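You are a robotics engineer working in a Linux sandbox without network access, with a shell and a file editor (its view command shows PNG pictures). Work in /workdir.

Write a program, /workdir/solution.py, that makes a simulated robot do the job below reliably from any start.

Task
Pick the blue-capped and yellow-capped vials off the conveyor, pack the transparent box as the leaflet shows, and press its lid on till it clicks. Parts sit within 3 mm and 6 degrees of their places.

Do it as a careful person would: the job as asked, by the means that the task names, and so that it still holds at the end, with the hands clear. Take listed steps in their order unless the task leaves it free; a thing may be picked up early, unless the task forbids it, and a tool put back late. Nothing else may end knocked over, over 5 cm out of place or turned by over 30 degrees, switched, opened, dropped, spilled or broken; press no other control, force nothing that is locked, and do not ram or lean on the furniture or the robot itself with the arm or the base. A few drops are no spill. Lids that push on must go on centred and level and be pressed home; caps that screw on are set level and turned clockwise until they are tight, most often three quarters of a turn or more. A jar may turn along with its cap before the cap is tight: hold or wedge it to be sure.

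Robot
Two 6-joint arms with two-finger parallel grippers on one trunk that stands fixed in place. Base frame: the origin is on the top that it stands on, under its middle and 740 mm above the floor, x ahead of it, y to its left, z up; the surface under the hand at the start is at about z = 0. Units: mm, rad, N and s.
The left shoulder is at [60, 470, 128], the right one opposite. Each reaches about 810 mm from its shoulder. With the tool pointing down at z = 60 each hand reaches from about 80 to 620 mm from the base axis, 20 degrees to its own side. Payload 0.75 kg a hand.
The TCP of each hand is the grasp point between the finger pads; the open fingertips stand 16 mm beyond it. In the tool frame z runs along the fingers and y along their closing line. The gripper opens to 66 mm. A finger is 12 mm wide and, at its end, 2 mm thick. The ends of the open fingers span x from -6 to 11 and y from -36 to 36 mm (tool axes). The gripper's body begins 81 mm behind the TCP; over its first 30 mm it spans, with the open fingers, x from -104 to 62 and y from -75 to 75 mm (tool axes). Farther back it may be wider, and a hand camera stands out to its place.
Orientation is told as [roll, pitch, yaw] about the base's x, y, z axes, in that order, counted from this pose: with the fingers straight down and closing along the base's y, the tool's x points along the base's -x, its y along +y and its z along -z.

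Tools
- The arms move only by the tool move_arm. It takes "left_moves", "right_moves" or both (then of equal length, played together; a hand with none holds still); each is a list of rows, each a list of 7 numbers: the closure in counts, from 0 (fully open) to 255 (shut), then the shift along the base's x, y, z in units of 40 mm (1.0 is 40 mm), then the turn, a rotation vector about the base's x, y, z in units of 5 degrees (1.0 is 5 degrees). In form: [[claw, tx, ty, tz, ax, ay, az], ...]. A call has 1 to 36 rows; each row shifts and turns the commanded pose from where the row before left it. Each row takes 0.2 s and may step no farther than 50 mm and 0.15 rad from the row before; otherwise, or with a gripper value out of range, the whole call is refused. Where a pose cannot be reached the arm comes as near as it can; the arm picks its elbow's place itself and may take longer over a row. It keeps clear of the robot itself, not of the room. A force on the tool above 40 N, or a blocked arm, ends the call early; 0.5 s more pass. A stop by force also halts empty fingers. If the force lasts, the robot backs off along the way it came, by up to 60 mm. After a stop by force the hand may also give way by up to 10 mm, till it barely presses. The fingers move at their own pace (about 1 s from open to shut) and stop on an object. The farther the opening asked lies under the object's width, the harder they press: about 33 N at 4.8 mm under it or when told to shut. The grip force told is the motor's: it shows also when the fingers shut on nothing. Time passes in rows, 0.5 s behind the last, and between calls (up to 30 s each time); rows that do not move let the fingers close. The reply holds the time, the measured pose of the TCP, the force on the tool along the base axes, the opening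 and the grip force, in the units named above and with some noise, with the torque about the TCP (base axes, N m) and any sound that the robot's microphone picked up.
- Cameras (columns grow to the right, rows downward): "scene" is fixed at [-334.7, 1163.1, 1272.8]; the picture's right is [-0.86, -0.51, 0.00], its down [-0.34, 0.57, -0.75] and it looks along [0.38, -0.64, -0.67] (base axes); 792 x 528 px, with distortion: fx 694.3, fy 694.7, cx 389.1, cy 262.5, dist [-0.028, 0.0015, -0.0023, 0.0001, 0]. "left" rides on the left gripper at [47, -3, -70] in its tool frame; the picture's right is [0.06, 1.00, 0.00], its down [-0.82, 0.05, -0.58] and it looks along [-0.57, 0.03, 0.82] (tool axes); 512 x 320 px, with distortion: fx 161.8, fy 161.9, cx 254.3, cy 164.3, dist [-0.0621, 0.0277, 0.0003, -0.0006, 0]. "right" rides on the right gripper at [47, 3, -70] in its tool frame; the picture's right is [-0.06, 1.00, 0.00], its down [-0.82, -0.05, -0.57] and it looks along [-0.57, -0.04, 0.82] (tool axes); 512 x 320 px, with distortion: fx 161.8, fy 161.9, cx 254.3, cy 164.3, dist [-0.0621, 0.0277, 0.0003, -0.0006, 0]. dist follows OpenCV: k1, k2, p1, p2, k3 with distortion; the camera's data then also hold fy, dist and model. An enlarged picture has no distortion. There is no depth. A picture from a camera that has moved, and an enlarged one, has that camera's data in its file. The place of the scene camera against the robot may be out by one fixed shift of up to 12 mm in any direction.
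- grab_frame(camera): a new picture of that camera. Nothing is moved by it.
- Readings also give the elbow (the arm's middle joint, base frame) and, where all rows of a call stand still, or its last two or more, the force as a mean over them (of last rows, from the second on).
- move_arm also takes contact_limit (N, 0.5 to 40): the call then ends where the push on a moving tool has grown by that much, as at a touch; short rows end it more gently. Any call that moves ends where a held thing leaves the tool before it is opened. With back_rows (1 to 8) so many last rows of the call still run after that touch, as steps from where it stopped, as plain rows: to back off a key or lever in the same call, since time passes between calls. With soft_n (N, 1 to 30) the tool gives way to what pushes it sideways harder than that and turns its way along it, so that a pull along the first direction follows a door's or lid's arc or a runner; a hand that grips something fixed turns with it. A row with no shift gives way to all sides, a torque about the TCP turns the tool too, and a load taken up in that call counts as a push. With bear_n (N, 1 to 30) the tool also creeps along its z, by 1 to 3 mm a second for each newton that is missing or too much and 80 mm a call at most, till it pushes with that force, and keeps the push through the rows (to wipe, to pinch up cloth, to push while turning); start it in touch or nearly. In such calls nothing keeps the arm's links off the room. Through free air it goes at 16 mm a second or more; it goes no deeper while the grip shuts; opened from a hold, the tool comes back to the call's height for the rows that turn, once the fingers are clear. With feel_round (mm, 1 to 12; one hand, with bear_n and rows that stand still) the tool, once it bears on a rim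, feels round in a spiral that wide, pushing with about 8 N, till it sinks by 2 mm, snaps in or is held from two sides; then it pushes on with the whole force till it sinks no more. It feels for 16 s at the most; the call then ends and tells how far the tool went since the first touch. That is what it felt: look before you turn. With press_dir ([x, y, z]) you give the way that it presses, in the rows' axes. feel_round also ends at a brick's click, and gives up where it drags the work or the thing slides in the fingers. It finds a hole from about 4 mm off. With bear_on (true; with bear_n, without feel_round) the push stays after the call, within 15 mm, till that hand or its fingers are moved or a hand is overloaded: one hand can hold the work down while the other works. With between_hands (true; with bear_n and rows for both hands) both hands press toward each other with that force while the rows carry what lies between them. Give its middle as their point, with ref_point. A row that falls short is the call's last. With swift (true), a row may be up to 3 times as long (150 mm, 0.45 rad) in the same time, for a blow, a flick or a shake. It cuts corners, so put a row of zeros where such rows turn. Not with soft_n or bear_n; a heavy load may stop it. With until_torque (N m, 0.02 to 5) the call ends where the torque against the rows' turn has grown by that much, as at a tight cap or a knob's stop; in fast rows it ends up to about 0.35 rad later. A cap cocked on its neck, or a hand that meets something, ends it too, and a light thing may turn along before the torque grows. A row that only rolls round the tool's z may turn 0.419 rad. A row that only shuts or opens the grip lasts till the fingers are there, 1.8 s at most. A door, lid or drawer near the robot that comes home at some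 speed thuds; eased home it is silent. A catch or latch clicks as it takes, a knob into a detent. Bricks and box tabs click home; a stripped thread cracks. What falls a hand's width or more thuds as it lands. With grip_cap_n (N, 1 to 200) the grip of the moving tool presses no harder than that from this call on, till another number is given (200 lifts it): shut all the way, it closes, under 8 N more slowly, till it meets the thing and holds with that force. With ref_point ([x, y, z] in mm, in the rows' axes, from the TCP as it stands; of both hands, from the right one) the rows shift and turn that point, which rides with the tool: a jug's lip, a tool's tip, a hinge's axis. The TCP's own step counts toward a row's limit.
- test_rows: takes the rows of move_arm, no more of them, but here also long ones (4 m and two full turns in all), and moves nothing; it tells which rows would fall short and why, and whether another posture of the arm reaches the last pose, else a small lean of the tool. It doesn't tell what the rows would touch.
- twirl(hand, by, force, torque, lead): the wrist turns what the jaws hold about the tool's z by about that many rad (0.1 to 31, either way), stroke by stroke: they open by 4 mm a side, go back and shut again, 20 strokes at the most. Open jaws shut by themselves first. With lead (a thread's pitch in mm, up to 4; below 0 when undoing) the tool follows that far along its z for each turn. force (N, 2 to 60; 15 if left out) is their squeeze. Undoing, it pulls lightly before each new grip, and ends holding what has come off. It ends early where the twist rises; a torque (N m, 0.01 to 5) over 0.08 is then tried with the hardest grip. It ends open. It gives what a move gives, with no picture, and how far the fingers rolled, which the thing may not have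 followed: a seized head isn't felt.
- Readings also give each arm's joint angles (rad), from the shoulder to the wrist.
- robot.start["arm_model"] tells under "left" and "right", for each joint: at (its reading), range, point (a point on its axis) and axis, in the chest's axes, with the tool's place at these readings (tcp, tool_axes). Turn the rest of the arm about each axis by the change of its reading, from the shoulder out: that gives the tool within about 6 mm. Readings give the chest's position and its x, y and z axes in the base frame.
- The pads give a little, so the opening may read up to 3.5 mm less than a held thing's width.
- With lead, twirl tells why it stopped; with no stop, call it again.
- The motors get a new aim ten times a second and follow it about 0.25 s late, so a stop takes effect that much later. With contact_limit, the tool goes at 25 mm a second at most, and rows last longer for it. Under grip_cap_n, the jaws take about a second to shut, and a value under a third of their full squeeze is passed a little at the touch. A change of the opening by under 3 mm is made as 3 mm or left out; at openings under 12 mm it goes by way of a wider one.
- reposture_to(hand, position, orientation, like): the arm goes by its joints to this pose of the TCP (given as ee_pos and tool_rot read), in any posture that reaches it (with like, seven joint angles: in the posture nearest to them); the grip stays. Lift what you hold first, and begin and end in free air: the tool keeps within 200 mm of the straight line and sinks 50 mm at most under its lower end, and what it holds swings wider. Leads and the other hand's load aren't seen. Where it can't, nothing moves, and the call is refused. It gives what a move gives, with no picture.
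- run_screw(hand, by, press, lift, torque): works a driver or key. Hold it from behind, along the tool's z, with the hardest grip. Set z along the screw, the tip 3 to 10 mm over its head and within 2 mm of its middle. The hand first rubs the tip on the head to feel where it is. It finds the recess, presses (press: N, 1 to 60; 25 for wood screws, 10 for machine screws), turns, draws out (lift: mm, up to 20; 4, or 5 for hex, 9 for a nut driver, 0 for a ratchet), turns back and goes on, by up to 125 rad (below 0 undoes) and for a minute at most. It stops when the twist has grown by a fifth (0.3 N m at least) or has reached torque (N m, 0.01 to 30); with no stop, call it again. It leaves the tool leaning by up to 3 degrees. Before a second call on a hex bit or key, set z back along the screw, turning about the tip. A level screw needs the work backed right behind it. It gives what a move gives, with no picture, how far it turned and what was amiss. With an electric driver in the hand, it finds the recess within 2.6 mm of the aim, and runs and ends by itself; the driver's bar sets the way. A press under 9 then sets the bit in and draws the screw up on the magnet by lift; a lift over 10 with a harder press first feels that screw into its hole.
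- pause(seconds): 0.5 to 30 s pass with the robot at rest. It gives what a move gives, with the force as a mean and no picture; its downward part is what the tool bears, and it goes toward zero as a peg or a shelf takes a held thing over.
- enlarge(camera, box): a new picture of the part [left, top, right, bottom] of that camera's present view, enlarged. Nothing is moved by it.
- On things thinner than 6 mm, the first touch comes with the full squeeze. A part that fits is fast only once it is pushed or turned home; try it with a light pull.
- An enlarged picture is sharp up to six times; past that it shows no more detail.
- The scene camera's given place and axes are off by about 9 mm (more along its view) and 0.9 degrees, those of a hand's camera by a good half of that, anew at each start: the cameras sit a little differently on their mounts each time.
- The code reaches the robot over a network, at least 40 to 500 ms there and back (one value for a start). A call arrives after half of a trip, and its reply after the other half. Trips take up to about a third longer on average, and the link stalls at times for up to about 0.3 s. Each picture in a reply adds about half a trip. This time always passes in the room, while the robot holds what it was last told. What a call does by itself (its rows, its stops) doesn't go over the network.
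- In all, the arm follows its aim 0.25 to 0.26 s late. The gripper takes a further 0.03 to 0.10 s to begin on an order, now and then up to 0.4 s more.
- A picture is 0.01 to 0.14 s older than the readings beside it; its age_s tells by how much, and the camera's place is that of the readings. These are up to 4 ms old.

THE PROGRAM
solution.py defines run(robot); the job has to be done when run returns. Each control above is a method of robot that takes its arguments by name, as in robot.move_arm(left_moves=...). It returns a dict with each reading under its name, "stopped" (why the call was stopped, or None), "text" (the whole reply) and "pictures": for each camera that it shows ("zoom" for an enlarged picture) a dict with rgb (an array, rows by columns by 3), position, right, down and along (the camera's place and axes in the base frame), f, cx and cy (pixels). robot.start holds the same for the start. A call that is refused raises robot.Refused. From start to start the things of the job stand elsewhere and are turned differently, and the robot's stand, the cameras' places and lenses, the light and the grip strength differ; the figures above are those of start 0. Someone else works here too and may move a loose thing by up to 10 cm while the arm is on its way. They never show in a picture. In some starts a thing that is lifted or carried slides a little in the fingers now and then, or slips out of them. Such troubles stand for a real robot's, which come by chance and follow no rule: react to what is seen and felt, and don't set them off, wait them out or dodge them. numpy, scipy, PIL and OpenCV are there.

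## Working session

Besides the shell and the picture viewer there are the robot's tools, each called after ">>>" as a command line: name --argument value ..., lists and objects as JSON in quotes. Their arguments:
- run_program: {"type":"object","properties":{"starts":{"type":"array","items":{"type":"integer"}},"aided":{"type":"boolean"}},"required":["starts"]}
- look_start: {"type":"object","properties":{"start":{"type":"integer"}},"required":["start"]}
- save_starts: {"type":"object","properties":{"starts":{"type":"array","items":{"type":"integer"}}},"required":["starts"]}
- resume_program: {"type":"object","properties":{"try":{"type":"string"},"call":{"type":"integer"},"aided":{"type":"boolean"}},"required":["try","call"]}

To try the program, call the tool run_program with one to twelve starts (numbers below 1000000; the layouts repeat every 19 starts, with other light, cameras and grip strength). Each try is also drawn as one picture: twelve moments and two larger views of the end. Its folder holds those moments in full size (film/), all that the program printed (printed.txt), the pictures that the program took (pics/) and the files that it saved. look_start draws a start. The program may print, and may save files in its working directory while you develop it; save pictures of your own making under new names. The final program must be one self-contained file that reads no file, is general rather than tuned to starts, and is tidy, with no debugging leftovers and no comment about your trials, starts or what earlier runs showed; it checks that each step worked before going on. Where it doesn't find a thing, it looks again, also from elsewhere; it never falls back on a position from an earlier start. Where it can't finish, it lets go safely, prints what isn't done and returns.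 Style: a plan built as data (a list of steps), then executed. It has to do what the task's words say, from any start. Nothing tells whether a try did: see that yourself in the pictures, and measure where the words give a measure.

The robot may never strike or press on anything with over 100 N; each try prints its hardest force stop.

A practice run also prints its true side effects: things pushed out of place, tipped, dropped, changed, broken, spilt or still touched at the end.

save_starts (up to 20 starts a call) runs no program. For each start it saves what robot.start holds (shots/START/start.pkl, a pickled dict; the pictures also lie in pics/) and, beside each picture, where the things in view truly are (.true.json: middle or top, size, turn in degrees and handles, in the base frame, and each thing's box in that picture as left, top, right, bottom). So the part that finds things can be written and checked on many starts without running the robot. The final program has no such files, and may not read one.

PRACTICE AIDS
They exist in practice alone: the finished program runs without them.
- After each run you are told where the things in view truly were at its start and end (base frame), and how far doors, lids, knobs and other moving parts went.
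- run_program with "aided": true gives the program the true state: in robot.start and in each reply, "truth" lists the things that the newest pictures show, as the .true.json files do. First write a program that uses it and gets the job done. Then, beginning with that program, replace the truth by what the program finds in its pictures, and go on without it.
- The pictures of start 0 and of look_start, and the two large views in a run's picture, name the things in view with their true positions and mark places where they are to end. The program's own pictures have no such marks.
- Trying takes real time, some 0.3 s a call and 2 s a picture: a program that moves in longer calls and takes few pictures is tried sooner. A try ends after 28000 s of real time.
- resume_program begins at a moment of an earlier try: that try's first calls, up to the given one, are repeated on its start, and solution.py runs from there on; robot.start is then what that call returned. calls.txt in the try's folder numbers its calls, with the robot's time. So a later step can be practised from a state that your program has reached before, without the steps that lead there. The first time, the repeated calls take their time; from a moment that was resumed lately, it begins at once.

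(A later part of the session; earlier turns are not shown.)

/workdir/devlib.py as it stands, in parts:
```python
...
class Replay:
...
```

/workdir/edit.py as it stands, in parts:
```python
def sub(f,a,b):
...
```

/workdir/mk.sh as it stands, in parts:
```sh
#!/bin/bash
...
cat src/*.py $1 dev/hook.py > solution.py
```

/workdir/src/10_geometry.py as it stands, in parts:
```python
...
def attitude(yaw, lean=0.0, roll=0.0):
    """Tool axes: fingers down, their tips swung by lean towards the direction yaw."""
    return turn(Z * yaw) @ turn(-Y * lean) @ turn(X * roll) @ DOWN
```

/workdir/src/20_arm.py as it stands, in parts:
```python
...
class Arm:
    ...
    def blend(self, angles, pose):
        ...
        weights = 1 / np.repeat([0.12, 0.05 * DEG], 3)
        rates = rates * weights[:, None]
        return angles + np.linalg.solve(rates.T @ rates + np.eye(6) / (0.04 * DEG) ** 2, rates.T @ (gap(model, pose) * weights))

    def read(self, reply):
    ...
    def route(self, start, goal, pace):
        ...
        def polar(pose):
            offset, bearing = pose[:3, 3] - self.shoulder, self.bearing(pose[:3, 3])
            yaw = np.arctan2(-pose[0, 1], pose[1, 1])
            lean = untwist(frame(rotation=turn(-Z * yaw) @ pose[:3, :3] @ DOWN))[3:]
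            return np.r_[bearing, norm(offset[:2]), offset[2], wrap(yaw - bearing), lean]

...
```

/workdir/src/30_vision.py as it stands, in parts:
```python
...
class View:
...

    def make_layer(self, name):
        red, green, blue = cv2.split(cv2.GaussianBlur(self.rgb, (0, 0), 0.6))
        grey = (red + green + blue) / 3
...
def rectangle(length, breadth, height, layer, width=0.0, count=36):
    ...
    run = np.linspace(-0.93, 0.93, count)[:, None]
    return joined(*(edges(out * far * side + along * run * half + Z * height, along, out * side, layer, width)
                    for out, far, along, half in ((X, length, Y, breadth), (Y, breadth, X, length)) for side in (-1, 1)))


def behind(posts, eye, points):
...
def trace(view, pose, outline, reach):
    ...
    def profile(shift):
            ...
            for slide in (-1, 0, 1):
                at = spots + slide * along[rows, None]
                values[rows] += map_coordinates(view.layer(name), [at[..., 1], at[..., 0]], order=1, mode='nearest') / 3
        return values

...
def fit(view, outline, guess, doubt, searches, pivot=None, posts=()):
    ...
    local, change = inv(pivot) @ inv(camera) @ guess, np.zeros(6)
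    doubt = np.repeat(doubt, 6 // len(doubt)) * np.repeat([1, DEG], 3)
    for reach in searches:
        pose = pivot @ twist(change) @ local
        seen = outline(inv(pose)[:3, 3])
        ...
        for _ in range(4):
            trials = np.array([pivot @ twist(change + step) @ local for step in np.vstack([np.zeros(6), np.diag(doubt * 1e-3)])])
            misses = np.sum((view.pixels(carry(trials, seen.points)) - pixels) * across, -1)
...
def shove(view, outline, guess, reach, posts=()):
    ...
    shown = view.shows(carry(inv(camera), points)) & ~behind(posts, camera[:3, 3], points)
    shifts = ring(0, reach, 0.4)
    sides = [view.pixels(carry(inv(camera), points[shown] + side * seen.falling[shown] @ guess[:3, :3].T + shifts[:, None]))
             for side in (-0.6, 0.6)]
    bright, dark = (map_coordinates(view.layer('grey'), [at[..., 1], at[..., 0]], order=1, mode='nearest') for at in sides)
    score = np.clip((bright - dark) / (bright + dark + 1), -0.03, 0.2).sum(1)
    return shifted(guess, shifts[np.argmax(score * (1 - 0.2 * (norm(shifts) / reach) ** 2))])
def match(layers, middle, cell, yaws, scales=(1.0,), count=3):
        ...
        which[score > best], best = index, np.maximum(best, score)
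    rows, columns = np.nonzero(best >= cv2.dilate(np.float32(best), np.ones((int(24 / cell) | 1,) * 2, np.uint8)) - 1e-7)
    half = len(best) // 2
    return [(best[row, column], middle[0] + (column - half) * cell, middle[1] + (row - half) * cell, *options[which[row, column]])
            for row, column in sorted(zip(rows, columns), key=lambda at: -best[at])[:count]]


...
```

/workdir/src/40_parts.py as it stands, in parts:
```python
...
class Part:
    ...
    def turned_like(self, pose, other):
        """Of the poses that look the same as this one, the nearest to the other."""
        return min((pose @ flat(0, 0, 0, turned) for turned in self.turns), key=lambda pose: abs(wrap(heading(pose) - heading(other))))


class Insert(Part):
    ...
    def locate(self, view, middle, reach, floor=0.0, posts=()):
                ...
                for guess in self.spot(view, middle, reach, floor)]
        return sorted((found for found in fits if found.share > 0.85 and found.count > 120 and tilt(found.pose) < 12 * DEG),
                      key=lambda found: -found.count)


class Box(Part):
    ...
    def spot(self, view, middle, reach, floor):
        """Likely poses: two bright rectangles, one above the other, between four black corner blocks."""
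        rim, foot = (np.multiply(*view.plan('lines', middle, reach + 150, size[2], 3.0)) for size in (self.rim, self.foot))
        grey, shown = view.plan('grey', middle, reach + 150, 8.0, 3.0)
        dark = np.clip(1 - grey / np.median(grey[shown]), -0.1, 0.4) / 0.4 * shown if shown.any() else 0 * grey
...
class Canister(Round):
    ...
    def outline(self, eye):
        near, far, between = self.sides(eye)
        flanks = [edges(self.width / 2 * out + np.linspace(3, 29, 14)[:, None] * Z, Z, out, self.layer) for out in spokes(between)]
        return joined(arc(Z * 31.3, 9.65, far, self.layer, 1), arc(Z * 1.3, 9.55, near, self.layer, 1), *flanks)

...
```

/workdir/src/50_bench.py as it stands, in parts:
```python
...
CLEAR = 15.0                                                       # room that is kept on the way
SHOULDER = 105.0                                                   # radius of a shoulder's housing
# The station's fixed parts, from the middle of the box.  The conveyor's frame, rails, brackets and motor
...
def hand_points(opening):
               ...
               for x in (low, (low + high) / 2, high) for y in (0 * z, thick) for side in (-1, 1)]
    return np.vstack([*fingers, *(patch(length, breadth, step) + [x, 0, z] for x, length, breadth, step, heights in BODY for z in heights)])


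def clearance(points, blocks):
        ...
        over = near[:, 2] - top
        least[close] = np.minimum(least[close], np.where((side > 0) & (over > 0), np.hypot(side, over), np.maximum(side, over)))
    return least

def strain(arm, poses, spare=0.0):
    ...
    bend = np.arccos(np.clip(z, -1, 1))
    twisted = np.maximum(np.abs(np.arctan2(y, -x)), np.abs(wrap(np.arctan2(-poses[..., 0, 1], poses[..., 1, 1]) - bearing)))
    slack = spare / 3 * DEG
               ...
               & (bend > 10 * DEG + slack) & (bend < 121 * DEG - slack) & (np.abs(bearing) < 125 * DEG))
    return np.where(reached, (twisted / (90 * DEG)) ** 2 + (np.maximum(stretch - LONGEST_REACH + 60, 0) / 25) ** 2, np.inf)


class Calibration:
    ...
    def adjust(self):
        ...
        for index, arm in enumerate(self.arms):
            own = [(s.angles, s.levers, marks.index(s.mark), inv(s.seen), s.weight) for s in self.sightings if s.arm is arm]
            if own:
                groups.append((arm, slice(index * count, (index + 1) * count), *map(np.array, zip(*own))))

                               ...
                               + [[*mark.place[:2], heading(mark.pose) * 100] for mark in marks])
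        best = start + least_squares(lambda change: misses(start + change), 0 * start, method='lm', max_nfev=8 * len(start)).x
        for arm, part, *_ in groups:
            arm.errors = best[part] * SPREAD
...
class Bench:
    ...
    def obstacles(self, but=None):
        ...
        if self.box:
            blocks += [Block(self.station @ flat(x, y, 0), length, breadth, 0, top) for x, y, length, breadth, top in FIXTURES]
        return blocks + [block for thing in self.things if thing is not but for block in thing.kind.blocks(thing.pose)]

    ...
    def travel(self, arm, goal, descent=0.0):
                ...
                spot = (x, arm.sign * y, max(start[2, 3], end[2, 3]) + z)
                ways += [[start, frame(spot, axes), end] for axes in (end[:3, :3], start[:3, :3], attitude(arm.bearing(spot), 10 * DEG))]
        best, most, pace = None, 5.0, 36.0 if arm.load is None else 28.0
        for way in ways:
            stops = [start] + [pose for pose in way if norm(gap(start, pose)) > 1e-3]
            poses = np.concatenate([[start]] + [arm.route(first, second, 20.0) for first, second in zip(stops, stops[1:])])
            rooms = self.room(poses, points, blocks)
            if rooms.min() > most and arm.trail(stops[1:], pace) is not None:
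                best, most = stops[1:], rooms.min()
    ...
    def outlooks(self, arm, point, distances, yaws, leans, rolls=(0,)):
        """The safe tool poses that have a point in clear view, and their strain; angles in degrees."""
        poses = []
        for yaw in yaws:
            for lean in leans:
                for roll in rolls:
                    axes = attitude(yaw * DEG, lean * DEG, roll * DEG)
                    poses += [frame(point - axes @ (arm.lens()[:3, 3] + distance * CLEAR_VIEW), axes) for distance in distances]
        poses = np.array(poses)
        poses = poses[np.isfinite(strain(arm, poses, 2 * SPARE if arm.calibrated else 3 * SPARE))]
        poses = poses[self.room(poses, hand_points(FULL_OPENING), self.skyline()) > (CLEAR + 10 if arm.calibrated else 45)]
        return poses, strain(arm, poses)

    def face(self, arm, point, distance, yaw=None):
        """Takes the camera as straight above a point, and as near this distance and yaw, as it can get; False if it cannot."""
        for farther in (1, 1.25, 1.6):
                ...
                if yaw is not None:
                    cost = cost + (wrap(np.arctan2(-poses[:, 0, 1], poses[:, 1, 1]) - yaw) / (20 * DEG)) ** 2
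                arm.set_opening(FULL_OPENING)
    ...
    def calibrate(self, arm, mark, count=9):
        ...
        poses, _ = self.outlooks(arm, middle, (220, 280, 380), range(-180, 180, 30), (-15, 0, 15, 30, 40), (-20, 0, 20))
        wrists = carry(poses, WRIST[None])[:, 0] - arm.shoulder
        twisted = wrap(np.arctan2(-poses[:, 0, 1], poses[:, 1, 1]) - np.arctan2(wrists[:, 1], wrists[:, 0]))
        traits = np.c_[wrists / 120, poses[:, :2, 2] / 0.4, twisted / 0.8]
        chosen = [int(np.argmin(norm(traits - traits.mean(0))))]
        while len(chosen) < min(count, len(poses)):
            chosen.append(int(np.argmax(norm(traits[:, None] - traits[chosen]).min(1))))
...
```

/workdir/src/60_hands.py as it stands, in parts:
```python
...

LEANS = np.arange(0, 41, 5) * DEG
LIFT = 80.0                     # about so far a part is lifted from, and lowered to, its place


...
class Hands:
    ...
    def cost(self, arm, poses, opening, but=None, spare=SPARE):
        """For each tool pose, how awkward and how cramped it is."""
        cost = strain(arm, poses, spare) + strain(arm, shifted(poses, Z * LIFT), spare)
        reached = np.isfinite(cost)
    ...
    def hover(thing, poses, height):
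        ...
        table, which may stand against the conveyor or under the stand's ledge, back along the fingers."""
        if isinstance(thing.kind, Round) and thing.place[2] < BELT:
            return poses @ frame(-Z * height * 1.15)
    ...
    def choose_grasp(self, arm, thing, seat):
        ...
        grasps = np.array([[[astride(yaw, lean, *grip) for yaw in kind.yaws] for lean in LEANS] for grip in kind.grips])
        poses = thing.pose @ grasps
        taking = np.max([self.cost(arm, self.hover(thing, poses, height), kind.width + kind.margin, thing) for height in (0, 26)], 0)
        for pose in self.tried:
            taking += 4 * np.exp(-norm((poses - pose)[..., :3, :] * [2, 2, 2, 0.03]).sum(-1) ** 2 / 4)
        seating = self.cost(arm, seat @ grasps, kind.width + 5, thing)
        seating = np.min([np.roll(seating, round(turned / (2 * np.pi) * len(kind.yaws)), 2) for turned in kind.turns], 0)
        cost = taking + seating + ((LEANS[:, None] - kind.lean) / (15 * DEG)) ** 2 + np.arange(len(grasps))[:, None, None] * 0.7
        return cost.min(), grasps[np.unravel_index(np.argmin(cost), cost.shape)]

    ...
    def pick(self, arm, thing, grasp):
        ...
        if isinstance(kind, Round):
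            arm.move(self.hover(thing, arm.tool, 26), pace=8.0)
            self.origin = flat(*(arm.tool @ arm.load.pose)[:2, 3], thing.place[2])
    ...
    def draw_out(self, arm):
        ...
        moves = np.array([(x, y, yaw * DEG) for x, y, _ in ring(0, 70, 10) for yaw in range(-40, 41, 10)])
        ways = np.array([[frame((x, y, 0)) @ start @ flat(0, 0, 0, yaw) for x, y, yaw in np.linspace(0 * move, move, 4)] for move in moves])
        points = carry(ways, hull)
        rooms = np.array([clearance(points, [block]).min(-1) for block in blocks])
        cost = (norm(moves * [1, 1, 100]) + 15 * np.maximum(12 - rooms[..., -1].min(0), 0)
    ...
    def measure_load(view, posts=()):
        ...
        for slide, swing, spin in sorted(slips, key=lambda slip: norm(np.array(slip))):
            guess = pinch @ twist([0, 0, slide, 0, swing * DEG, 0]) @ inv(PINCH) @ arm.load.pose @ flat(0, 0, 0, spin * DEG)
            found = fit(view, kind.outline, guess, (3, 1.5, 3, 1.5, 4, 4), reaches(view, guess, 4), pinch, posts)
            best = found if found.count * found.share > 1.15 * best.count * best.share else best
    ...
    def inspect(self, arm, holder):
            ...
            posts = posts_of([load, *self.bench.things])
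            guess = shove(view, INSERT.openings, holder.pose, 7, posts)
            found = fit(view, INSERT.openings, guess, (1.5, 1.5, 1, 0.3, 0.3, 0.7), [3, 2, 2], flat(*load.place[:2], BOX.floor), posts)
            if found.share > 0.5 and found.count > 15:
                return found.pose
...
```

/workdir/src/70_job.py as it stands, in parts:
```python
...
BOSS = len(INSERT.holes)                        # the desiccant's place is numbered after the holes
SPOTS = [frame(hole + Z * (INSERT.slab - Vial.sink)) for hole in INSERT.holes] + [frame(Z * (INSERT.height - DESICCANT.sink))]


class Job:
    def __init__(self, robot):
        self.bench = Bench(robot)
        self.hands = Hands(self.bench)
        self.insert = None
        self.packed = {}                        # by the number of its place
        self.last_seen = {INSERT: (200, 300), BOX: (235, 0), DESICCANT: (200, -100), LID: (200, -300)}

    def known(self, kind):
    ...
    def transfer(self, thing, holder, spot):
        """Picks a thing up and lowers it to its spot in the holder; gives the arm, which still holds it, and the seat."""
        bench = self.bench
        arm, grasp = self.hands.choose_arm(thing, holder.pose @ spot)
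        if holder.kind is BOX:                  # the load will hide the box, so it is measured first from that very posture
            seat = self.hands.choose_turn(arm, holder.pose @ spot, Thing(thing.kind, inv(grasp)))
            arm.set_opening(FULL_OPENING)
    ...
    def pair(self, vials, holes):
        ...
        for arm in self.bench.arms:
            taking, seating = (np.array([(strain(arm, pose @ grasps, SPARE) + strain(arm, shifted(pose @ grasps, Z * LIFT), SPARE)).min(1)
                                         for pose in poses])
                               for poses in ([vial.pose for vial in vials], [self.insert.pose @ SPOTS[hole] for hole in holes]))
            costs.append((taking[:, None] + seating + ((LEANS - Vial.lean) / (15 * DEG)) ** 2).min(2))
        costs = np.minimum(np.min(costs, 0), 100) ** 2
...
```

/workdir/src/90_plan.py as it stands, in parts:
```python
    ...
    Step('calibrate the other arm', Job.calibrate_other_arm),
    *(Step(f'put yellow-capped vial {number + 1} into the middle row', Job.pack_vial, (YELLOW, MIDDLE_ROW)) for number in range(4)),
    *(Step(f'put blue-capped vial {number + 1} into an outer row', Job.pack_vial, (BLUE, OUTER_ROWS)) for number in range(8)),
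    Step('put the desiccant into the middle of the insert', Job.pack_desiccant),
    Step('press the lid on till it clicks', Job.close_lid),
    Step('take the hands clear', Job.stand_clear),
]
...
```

```bash
cd /workdir && cat > tidy1.py <<'E'
from edit import sub
# geometry
sub('10_geometry.py','''    return turn(Z * yaw) @ turn(-Y * lean) @ turn(X * roll) @ DOWN
''','''    return turn(Z * yaw) @ turn(-Y * lean) @ turn(X * roll) @ DOWN


def tool_yaw(pose):
    return np.arctan2(-pose[..., 0, 1], pose[..., 1, 1])
''')
# arm
sub('20_arm.py','''        rates = rates * weights[:, None]
        return angles + np.linalg.solve(rates.T @ rates + np.eye(6) / (0.04 * DEG) ** 2, rates.T @ (gap(model, pose) * weights))
''','''        rates, miss = rates * weights[:, None], gap(model, pose) * weights
        return angles + np.linalg.solve(rates.T @ rates + np.eye(6) / (0.04 * DEG) ** 2, rates.T @ miss)
''')
sub('20_arm.py','''            offset, bearing = pose[:3, 3] - self.shoulder, self.bearing(pose[:3, 3])
            yaw = np.arctan2(-pose[0, 1], pose[1, 1])
''','''            offset, bearing, yaw = pose[:3, 3] - self.shoulder, self.bearing(pose[:3, 3]), tool_yaw(pose)
''')
# vision
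sub('30_vision.py','''    def make_layer(self, name):
''','''    def sample(self, name, pixels):
        return map_coordinates(self.layer(name), [pixels[..., 1], pixels[..., 0]], order=1, mode='nearest')

    def make_layer(self, name):
''')
sub('30_vision.py','''    return joined(*(edges(out * far * side + along * run * half + Z * height, along, out * side, layer, width)
                    for out, far, along, half in ((X, length, Y, breadth), (Y, breadth, X, length)) for side in (-1, 1)))
''','''    return joined(*(edges(out * far * side + along * run * half + Z * height, along, out * side, layer, width)
                    for out, far, along, half in ((X, length, Y, breadth), (Y, breadth, X, length))
                    for side in (-1, 1)))
''')
sub('30_vision.py','''                at = spots + slide * along[rows, None]
                values[rows] += map_coordinates(view.layer(name), [at[..., 1], at[..., 0]], order=1, mode='nearest') / 3
''','''                values[rows] += view.sample(name, spots + slide * along[rows, None]) / 3
''')
sub('30_vision.py','''    doubt = np.repeat(doubt, 6 // len(doubt)) * np.repeat([1, DEG], 3)
''','''    doubt = np.repeat(doubt, 6 // len(doubt)) * np.repeat([1, DEG], 3)
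    probes = np.vstack([np.zeros(6), np.diag(doubt * 1e-3)])
''')
sub('30_vision.py','''@ local for step in np.vstack([np.zeros(6), np.diag(doubt * 1e-3)])])''','''@ local for step in probes])''')
sub('30_vision.py','''    shifts = ring(0, reach, 0.4)
    sides = [view.pixels(carry(inv(camera), points[shown] + side * seen.falling[shown] @ guess[:3, :3].T + shifts[:, None]))
             for side in (-0.6, 0.6)]
    bright, dark = (map_coordinates(view.layer('grey'), [at[..., 1], at[..., 0]], order=1, mode='nearest') for at in sides)
''','''    shifts = ring(0, reach, 0.4)
    points, falling = points[shown] + shifts[:, None], seen.falling[shown] @ guess[:3, :3].T
    bright, dark = (view.sample('grey', view.pixels(carry(inv(camera), points + side * falling)))
                    for side in (-0.6, 0.6))
''')
sub('30_vision.py','''    rows, columns = np.nonzero(best >= cv2.dilate(np.float32(best), np.ones((int(24 / cell) | 1,) * 2, np.uint8)) - 1e-7)
    half = len(best) // 2
    return [(best[row, column], middle[0] + (column - half) * cell, middle[1] + (row - half) * cell, *options[which[row, column]])
            for row, column in sorted(zip(rows, columns), key=lambda at: -best[at])[:count]]
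''','''    nearby = cv2.dilate(np.float32(best), np.ones((int(24 / cell) | 1,) * 2, np.uint8))
    peaks = sorted(zip(*np.nonzero(best >= nearby - 1e-7)), key=lambda at: -best[at])[:count]
    ticks = (np.arange(len(best)) - len(best) // 2) * cell
    return [(best[row, column], middle[0] + ticks[column], middle[1] + ticks[row], *options[which[row, column]])
            for row, column in peaks]
''')
s=open('src/30_vision.py').read().rstrip('\n')+'\n'; open('src/30_vision.py','w').write(s)
# parts
sub('40_parts.py','''        return min((pose @ flat(0, 0, 0, turned) for turned in self.turns), key=lambda pose: abs(wrap(heading(pose) - heading(other))))
''','''        alike = [pose @ flat(0, 0, 0, turned) for turned in self.turns]
        return min(alike, key=lambda pose: abs(wrap(heading(pose) - heading(other))))
''')
sub('40_parts.py','''        return sorted((found for found in fits if found.share > 0.85 and found.count > 120 and tilt(found.pose) < 12 * DEG),
                      key=lambda found: -found.count)
''','''        good = [found for found in fits if found.share > 0.85 and found.count > 120 and tilt(found.pose) < 12 * DEG]
        return sorted(good, key=lambda found: -found.count)
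''')
sub('40_parts.py','''        rim, foot = (np.multiply(*view.plan('lines', middle, reach + 150, size[2], 3.0)) for size in (self.rim, self.foot))
''','''        rim = np.multiply(*view.plan('lines', middle, reach + 150, self.rim[2], 3.0))
        foot = np.multiply(*view.plan('lines', middle, reach + 150, self.foot[2], 3.0))
''')
sub('40_parts.py','''        flanks = [edges(self.width / 2 * out + np.linspace(3, 29, 14)[:, None] * Z, Z, out, self.layer) for out in spokes(between)]
''','''        axis = np.linspace(3, 29, 14)[:, None] * Z
        flanks = [edges(axis + self.width / 2 * out, Z, out, self.layer) for out in spokes(between)]
''')
# bench
sub('50_bench.py','''    return np.vstack([*fingers, *(patch(length, breadth, step) + [x, 0, z] for x, length, breadth, step, heights in BODY for z in heights)])
''','''    body = [patch(length, breadth, step) + [x, 0, z] for x, length, breadth, step, heights in BODY for z in heights]
    return np.vstack(fingers + body)
''')
sub('50_bench.py','''        least[close] = np.minimum(least[close], np.where((side > 0) & (over > 0), np.hypot(side, over), np.maximum(side, over)))
''','''        distance = np.where((side > 0) & (over > 0), np.hypot(side, over), np.maximum(side, over))
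        least[close] = np.minimum(least[close], distance)
''')
sub('50_bench.py','''np.abs(wrap(np.arctan2(-poses[..., 0, 1], poses[..., 1, 1]) - bearing)))''','''np.abs(wrap(tool_yaw(poses) - bearing)))''')
sub('50_bench.py','''    return np.where(reached, (twisted / (90 * DEG)) ** 2 + (np.maximum(stretch - LONGEST_REACH + 60, 0) / 25) ** 2, np.inf)
''','''    awkward = (twisted / (90 * DEG)) ** 2 + (np.maximum(stretch - LONGEST_REACH + 60, 0) / 25) ** 2
    return np.where(reached, awkward, np.inf)


def lifting_strain(arm, poses, spare=SPARE):
    return strain(arm, poses, spare) + strain(arm, shifted(poses, Z * LIFT), spare)
''')
sub('50_bench.py','''SHOULDER = 105.0  ''','''LIFT = 80.0                                                        # about so far a part is lifted from its place
SHOULDER = 105.0  ''')
sub('60_hands.py','''LIFT = 80.0                     # about so far a part is lifted from, and lowered to, its place
''','')
sub('50_bench.py','''            own = [(s.angles, s.levers, marks.index(s.mark), inv(s.seen), s.weight) for s in self.sightings if s.arm is arm]
''','''            own = [(s.angles, s.levers, marks.index(s.mark), inv(s.seen), s.weight)
                   for s in self.sightings if s.arm is arm]
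''')
sub('50_bench.py','''        best = start + least_squares(lambda change: misses(start + change), 0 * start, method='lm', max_nfev=8 * len(start)).x
''','''        solution = least_squares(lambda change: misses(start + change), 0 * start, method='lm', max_nfev=8 * len(start))
        best = start + solution.x
''')
sub('50_bench.py','''            blocks += [Block(self.station @ flat(x, y, 0), length, breadth, 0, top) for x, y, length, breadth, top in FIXTURES]
''','''            blocks += [Block(self.station @ flat(x, y, 0), *size, 0, top) for x, y, *size, top in FIXTURES]
''')
sub('50_bench.py','''                ways += [[start, frame(spot, axes), end] for axes in (end[:3, :3], start[:3, :3], attitude(arm.bearing(spot), 10 * DEG))]
''','''                for axes in (end[:3, :3], start[:3, :3], attitude(arm.bearing(spot), 10 * DEG)):
                    ways.append([start, frame(spot, axes), end])
''')
sub('50_bench.py','''            poses = np.concatenate([[start]] + [arm.route(first, second, 20.0) for first, second in zip(stops, stops[1:])])
            rooms = self.room(poses, points, blocks)
''','''            legs = [arm.route(first, second, 20.0) for first, second in zip(stops, stops[1:])]
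            rooms = self.room(np.concatenate([[start], *legs]), points, blocks)
''')
sub('50_bench.py','''        poses = []
        for yaw in yaws:
            for lean in leans:
                for roll in rolls:
                    axes = attitude(yaw * DEG, lean * DEG, roll * DEG)
                    poses += [frame(point - axes @ (arm.lens()[:3, 3] + distance * CLEAR_VIEW), axes) for distance in distances]
        poses = np.array(poses)
        poses = poses[np.isfinite(strain(arm, poses, 2 * SPARE if arm.calibrated else 3 * SPARE))]
        poses = poses[self.room(poses, hand_points(FULL_OPENING), self.skyline()) > (CLEAR + 10 if arm.calibrated else 45)]
''','''        attitudes = [attitude(yaw * DEG, lean * DEG, roll * DEG) for yaw in yaws for lean in leans for roll in rolls]
        sights = [arm.lens()[:3, 3] + distance * CLEAR_VIEW for distance in distances]
        poses = np.array([frame(point - axes @ sight, axes) for axes in attitudes for sight in sights])
        spare, room = (2 * SPARE, CLEAR + 10) if arm.calibrated else (3 * SPARE, 3 * CLEAR)
        poses = poses[np.isfinite(strain(arm, poses, spare))]
        poses = poses[self.room(poses, hand_points(FULL_OPENING), self.skyline()) > room]
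''')
sub('50_bench.py','''        """Takes the camera as straight above a point, and as near this distance and yaw, as it can get; False if it cannot."""''',
 '''        """Takes the camera above a point, as near this distance and yaw as it can get; False if it cannot."""''')
sub('50_bench.py','''wrap(np.arctan2(-poses[:, 0, 1], poses[:, 1, 1]) - yaw)''','''wrap(tool_yaw(poses) - yaw)''')
sub('50_bench.py','''        wrists = carry(poses, WRIST[None])[:, 0] - arm.shoulder
        twisted = wrap(np.arctan2(-poses[:, 0, 1], poses[:, 1, 1]) - np.arctan2''','''        if len(poses) < count:
            raise Trouble(f'the {arm.side} arm cannot look at the insert from enough sides')
        wrists = carry(poses, WRIST[None])[:, 0] - arm.shoulder
        twisted = wrap(tool_yaw(poses) - np.arctan2''')
sub('50_bench.py','while len(chosen) < min(count, len(poses)):','while len(chosen) < count:')
# hands
sub('60_hands.py','cost = strain(arm, poses, spare) + strain(arm, shifted(poses, Z * LIFT), spare)','cost = lifting_strain(arm, poses, spare)')
sub('60_hands.py','''        poses = thing.pose @ grasps
        taking = np.max([self.cost(arm, self.hover(thing, poses, height), kind.width + kind.margin, thing) for height in (0, 26)], 0)
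''','''        poses, opening = thing.pose @ grasps, kind.width + kind.margin
        taking = np.max([self.cost(arm, self.hover(thing, poses, height), opening, thing) for height in (0, HOVER)], 0)
''')
sub('60_hands.py','''        seating = np.min([np.roll(seating, round(turned / (2 * np.pi) * len(kind.yaws)), 2) for turned in kind.turns], 0)
        cost = taking + seating + ((LEANS[:, None] - kind.lean) / (15 * DEG)) ** 2 + np.arange(len(grasps))[:, None, None] * 0.7
''','''        steps = [round(turned / (2 * np.pi) * len(kind.yaws)) for turned in kind.turns]
        seating = np.min([np.roll(seating, step, 2) for step in steps], 0)
        leaning, rank = ((LEANS[:, None] - kind.lean) / (15 * DEG)) ** 2, np.arange(len(grasps))[:, None, None]
        cost = taking + seating + leaning + 0.7 * rank
''')
sub('60_hands.py','''LEANS = np.arange(0, 41, 5) * DEG
''','''LEANS = np.arange(0, 41, 5) * DEG
HOVER = 26.0                    # from this height the fingers are clear of a part, and a part of what is round it
''')
sub('60_hands.py','self.hover(thing, arm.tool, 26)','self.hover(thing, arm.tool, HOVER)')
sub('60_hands.py','''        ways = np.array([[frame((x, y, 0)) @ start @ flat(0, 0, 0, yaw) for x, y, yaw in np.linspace(0 * move, move, 4)] for move in moves])
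''','''        ways = np.array([[frame((x, y, 0)) @ start @ flat(0, 0, 0, yaw) for x, y, yaw in np.linspace(0 * move, move, 4)]
                         for move in moves])
''')
sub('60_hands.py','''            guess = pinch @ twist([0, 0, slide, 0, swing * DEG, 0]) @ inv(PINCH) @ arm.load.pose @ flat(0, 0, 0, spin * DEG)
''','''            slipped = pinch @ twist([0, 0, slide, 0, swing * DEG, 0]) @ inv(PINCH)
            guess = slipped @ arm.load.pose @ flat(0, 0, 0, spin * DEG)
''')
sub('60_hands.py','''            guess = shove(view, INSERT.openings, holder.pose, 7, posts)
            found = fit(view, INSERT.openings, guess, (1.5, 1.5, 1, 0.3, 0.3, 0.7), [3, 2, 2], flat(*load.place[:2], BOX.floor), posts)
''','''            guess, pivot = shove(view, INSERT.openings, holder.pose, 7, posts), flat(*load.place[:2], BOX.floor)
            found = fit(view, INSERT.openings, guess, (1.5, 1.5, 1, 0.3, 0.3, 0.7), [3, 2, 2], pivot, posts)
''')
# job
sub('70_job.py','''SPOTS = [frame(hole + Z * (INSERT.slab - Vial.sink)) for hole in INSERT.holes] + [frame(Z * (INSERT.height - DESICCANT.sink))]
''','''SPOTS = [*(frame(hole + Z * (INSERT.slab - Vial.sink)) for hole in INSERT.holes),
         frame(Z * (INSERT.height - DESICCANT.sink))]
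''')
sub('70_job.py','''        """Picks a thing up and lowers it to its spot in the holder; gives the arm, which still holds it, and the seat."""''',
'''        """Picks a thing up and lowers it to its spot in the holder; gives the arm, still holding it, and the seat."""''')
sub('70_job.py','''        if holder.kind is BOX:                  # the load will hide the box, so it is measured first from that very posture
''','''        if holder.kind is BOX:          # the load will hide the box, so it is measured first from that very posture
''')
sub('70_job.py','''            taking, seating = (np.array([(strain(arm, pose @ grasps, SPARE) + strain(arm, shifted(pose @ grasps, Z * LIFT), SPARE)).min(1)
                                         for pose in poses])
                               for poses in ([vial.pose for vial in vials], [self.insert.pose @ SPOTS[hole] for hole in holes]))
''','''            taking = np.array([lifting_strain(arm, vial.pose @ grasps).min(1) for vial in vials])
            seating = np.array([lifting_strain(arm, self.insert.pose @ SPOTS[hole] @ grasps).min(1) for hole in holes])
''')
sub('90_plan.py','''    *(Step(f'put yellow-capped vial {number + 1} into the middle row', Job.pack_vial, (YELLOW, MIDDLE_ROW)) for number in range(4)),
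    *(Step(f'put blue-capped vial {number + 1} into an outer row', Job.pack_vial, (BLUE, OUTER_ROWS)) for number in range(8)),
''','''    *(Step(f'put yellow-capped vial {number + 1} into the middle row', Job.pack_vial, (YELLOW, MIDDLE_ROW))
      for number in range(len(MIDDLE_ROW))),
    *(Step(f'put blue-capped vial {number + 1} into an outer row', Job.pack_vial, (BLUE, OUTER_ROWS))
      for number in range(len(OUTER_ROWS))),
''')
E
python tidy1.py && awk 'length>120 {print FILENAME":"FNR": "$0}' src/*.py; grep -n "arctan2(-" src/*.py; cat rp.py
```

```text
src/10_geometry.py:75:    return np.arctan2(-pose[..., 0, 1], pose[..., 1, 1])
# replay a run with the solution that made it (or the present sources); keeps views and fits
import sys, types, importlib.util
from devlib import *
def replay(run, present=False, patch=None, stop=None):
    d=f'/workdir/runs/{run}'
    text=(src+open('/workdir/dev/hook.py').read()) if present else open(d+'/solution.py').read()
    m=types.ModuleType('m'); sys.modules['m']=m; exec(compile(text,'m','exec'),m.__dict__)
    rob=Replay(run,stop); m._STATE['rec']=rob; m.views={}; m.fits=[]; m.jobs=[]
    ol=m.Bench.look
    def look(s,*a,**k):
        v=ol(s,*a,**k); v.call=rob.i; m.views[rob.i]=v; v.pose0=v.pose; v.tool0=v.arm.tool; v.load0=v.arm.load and m.Thing(v.arm.load.kind,v.arm.load.pose.copy()); return v
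    m.Bench.look=look
    of=m.fit
    def fit(view,outline,guess,*a,**k):
        r=of(view,outline,guess,*a,**k); m.fits.append((getattr(view,'call',0),outline,inv(view.pose)@guess,r._replace(pose=inv(view.pose)@r.pose))); return r
    m.fit=fit
    oi=m.Job.__init__
    def init(s,r): oi(s,r); m.jobs.append(s)
    m.Job.__init__=init
    if patch: patch(m)
    try: m._real_run(rob)
    except End: pass
    except Exception as e: print('replay error',repr(e))
    m.job=m.jobs[0]; m.rob=rob
    return m
def drawn(m,call,s=1.5,best=True):
    v=m.views[call]; F=[f for f in m.fits if f[0]==call]
    if best:
        G={}
        for f in F:
            k=(f[1].__self__.name,tuple(np.round(f[3].pose[:3,3]/25)))
            if k not in G or f[3].count>=G[k][3].count: G[k]=f
        F=list(G.values())
    im=draw(v,[(v.pose@f[3].pose,f[1]) for f in F],s)
    cv2.putText(im,f'{call} '+' '.join('%s %.2f/%d'%(f[1].__self__.name[:3],f[3].share,f[3].count) for f in F[:6]),(3,14),0,0.45,(255,255,0),1)
    return im
if __name__=='__main__':
    m=replay(sys.argv[1]); calls=eval(sys.argv[2]); s=float(sys.argv[4]) if len(sys.argv)>4 else 1.0
    calls=[min(m.views,key=lambda c:abs(c-x)) for x in calls]
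    sheet([drawn(m,c,s) for c in calls],int(sys.argv[3]) if len(sys.argv)>3 else 3)
```

```bash
cd /workdir && python - <<'E'
from edit import sub
sub('70_job.py','''        self.last_seen = {INSERT: (200, 300), BOX: (235, 0), DESICCANT: (200, -100), LID: (200, -300)}
''','''        self.search_from = dict(FIRST_LOOK)
''')
sub('70_job.py','''

class Job:
''','''
# A search covers the whole table; it begins on the side where the station lays that part out.
FIRST_LOOK = {INSERT: (200, 300), BOX: (235, 0), DESICCANT: (200, -100), LID: (200, -300)}


class Job:
    """The steps, each of which checks its result and raises Trouble if it has not worked."""

''')
s=open('src/70_job.py').read().replace('self.last_seen','self.search_from'); open('src/70_job.py','w').write(s)
E
cat > cmp.py <<'E'
from rp import *
run=sys.argv[1]; worst=[0,0]
orig=Replay.__getattr__
def ga(s,name):
    f=orig(s,name)
    def call(**k):
        if s.i<len(s.log) and s.log[s.i][0]==name:
            old=s.log[s.i][1]
            for key in k:
                if key.endswith('_moves') or key=='box':
                    a,b=np.array(k[key],float),np.array(old.get(key,[]),float)
                    d=np.abs(a-b).max() if a.shape==b.shape else 99
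                    if d>1e-3 and not worst[1]: worst[1]=s.i; print('first difference at',s.i,d)
        return f(**k)
    return call
Replay.__getattr__=ga
m=replay(run,True); print('replayed',m.rob.i,'of',len(m.rob.log)); print([l for l in m._LOG if 'STEP 16' in l])
E
(python cmp.py 024_start125 & python cmp.py 024_start130; wait) 2>&1 | tail
```

```text
first difference at 95 0.3543408621661264
replayed 447 of 447
['[388] STEP 16 put the desiccant into the middle of the insert']
first difference at 119 0.28002865379094904
replayed 451 of 451
['[380] STEP 16 put the desiccant into the middle of the insert']
```

```bash
cd /workdir && sed -i 's/m=replay(run,True)/m=replay(run,len(sys.argv)<3)/' cmp.py && (python cmp.py 024_start125 old & python cmp.py 024_start130 old; wait) 2>&1 | tail; grep -n "^\[9[0-9]\]" runs/024_start125/log.txt | cut -c1-200;  grep -n "^\[1[12][0-9]\]" runs/024_start130/log.txt | cut -c1-200
```

```text
replayed 447 of 447
['[388] STEP 16 put the desiccant into the middle of the insert']
replayed 451 of 451
['[380] STEP 16 put the desiccant into the middle of the insert']
54:[91] survey [('b', 439, 409), ('y', 430, 269), ('y', 434, 84), ('b', 440, 148), ('b', 439, 225), ('b', 444, 328), ('y', 440, -154), ('b', 441, -92), ('b', 431, 19), ('r', 439, -30), ('y', 436, -334
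55:[91] grasp left yellow-capped vial [434.1   84.35  50.  ] -> [278.22 113.45   7.  ] cost 1.3 lean 15 z 46.9
56:[95]   measured [ 0.01  1.59  0.11  0.09 -0.07 -0.  ]
68:[110]     nudge miss [ 0.67  0.23 -0.91  0.11 -0.37 -0.42] z 13.4 F [2.2 4.3 3.3]
69:[111]   load at pinch x,y -0.87 0.07 height 36.6 swing -15.0 roll 0.2 share 1.00 n 88 w 22.2
70:[111]   sinks True off [ 0.43  0.18  5.65  0.01 -0.19 -0.45]
71:[112]     nudge miss [ 0.38  1.45  1.72  0.49 -0.18 -0.53] z 9.5 F [0.6 4.  4.2]
72:[113]   load at pinch x,y -0.86 0.07 height 36.6 swing -15.0 roll 0.2 share 1.00 n 88 w 22.2
73:[113]   sinks True off [ 0.33  1.1   2.03  0.38 -0.03 -0.55]
74:[116]   measured [ 0.13  0.98 -0.45 -0.36 -0.08  0.  ]
75:[116] STEP 5 put yellow-capped vial 2 into the middle row
76:[116] grasp left yellow-capped vial [427.25 315.38  50.  ] -> [276.18 119.     7.  ] cost 0.0 lean 10 z 46.4
77:[121]   measured [-0.03 -1.29 -0.26  0.16 -0.07 -0.  ]
78:[123]     nudge miss [ 0.83  0.19 -1.27 -0.05 -0.14  0.08] z 85.6 F [-9.8  4.3 -1.2]
79:[128]   load at pinch x,y 1.04 -0.18 height 35.1 swing -10.0 roll -0.0 share 1.00 n 91 w 22.5
80:[128]   picked width 22.5 held [ 7.13 -0.16 34.57]
```

```bash
cd /workdir && python - <<'E'
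from edit import sub
sub('60_hands.py','thing.place[2] < BELT:','thing.place[2] < BELT / 2:')
E
(python cmp.py 024_start125 & python cmp.py 024_start130; wait) 2>&1 | tail; ./mk.sh
```

```text
first difference at 392 0.05950053284364286
replayed 447 of 447
['[388] STEP 16 put the desiccant into the middle of the insert']
first difference at 392 0.022102201365073848
replayed 451 of 451
['[380] STEP 16 put the desiccant into the middle of the insert']
```

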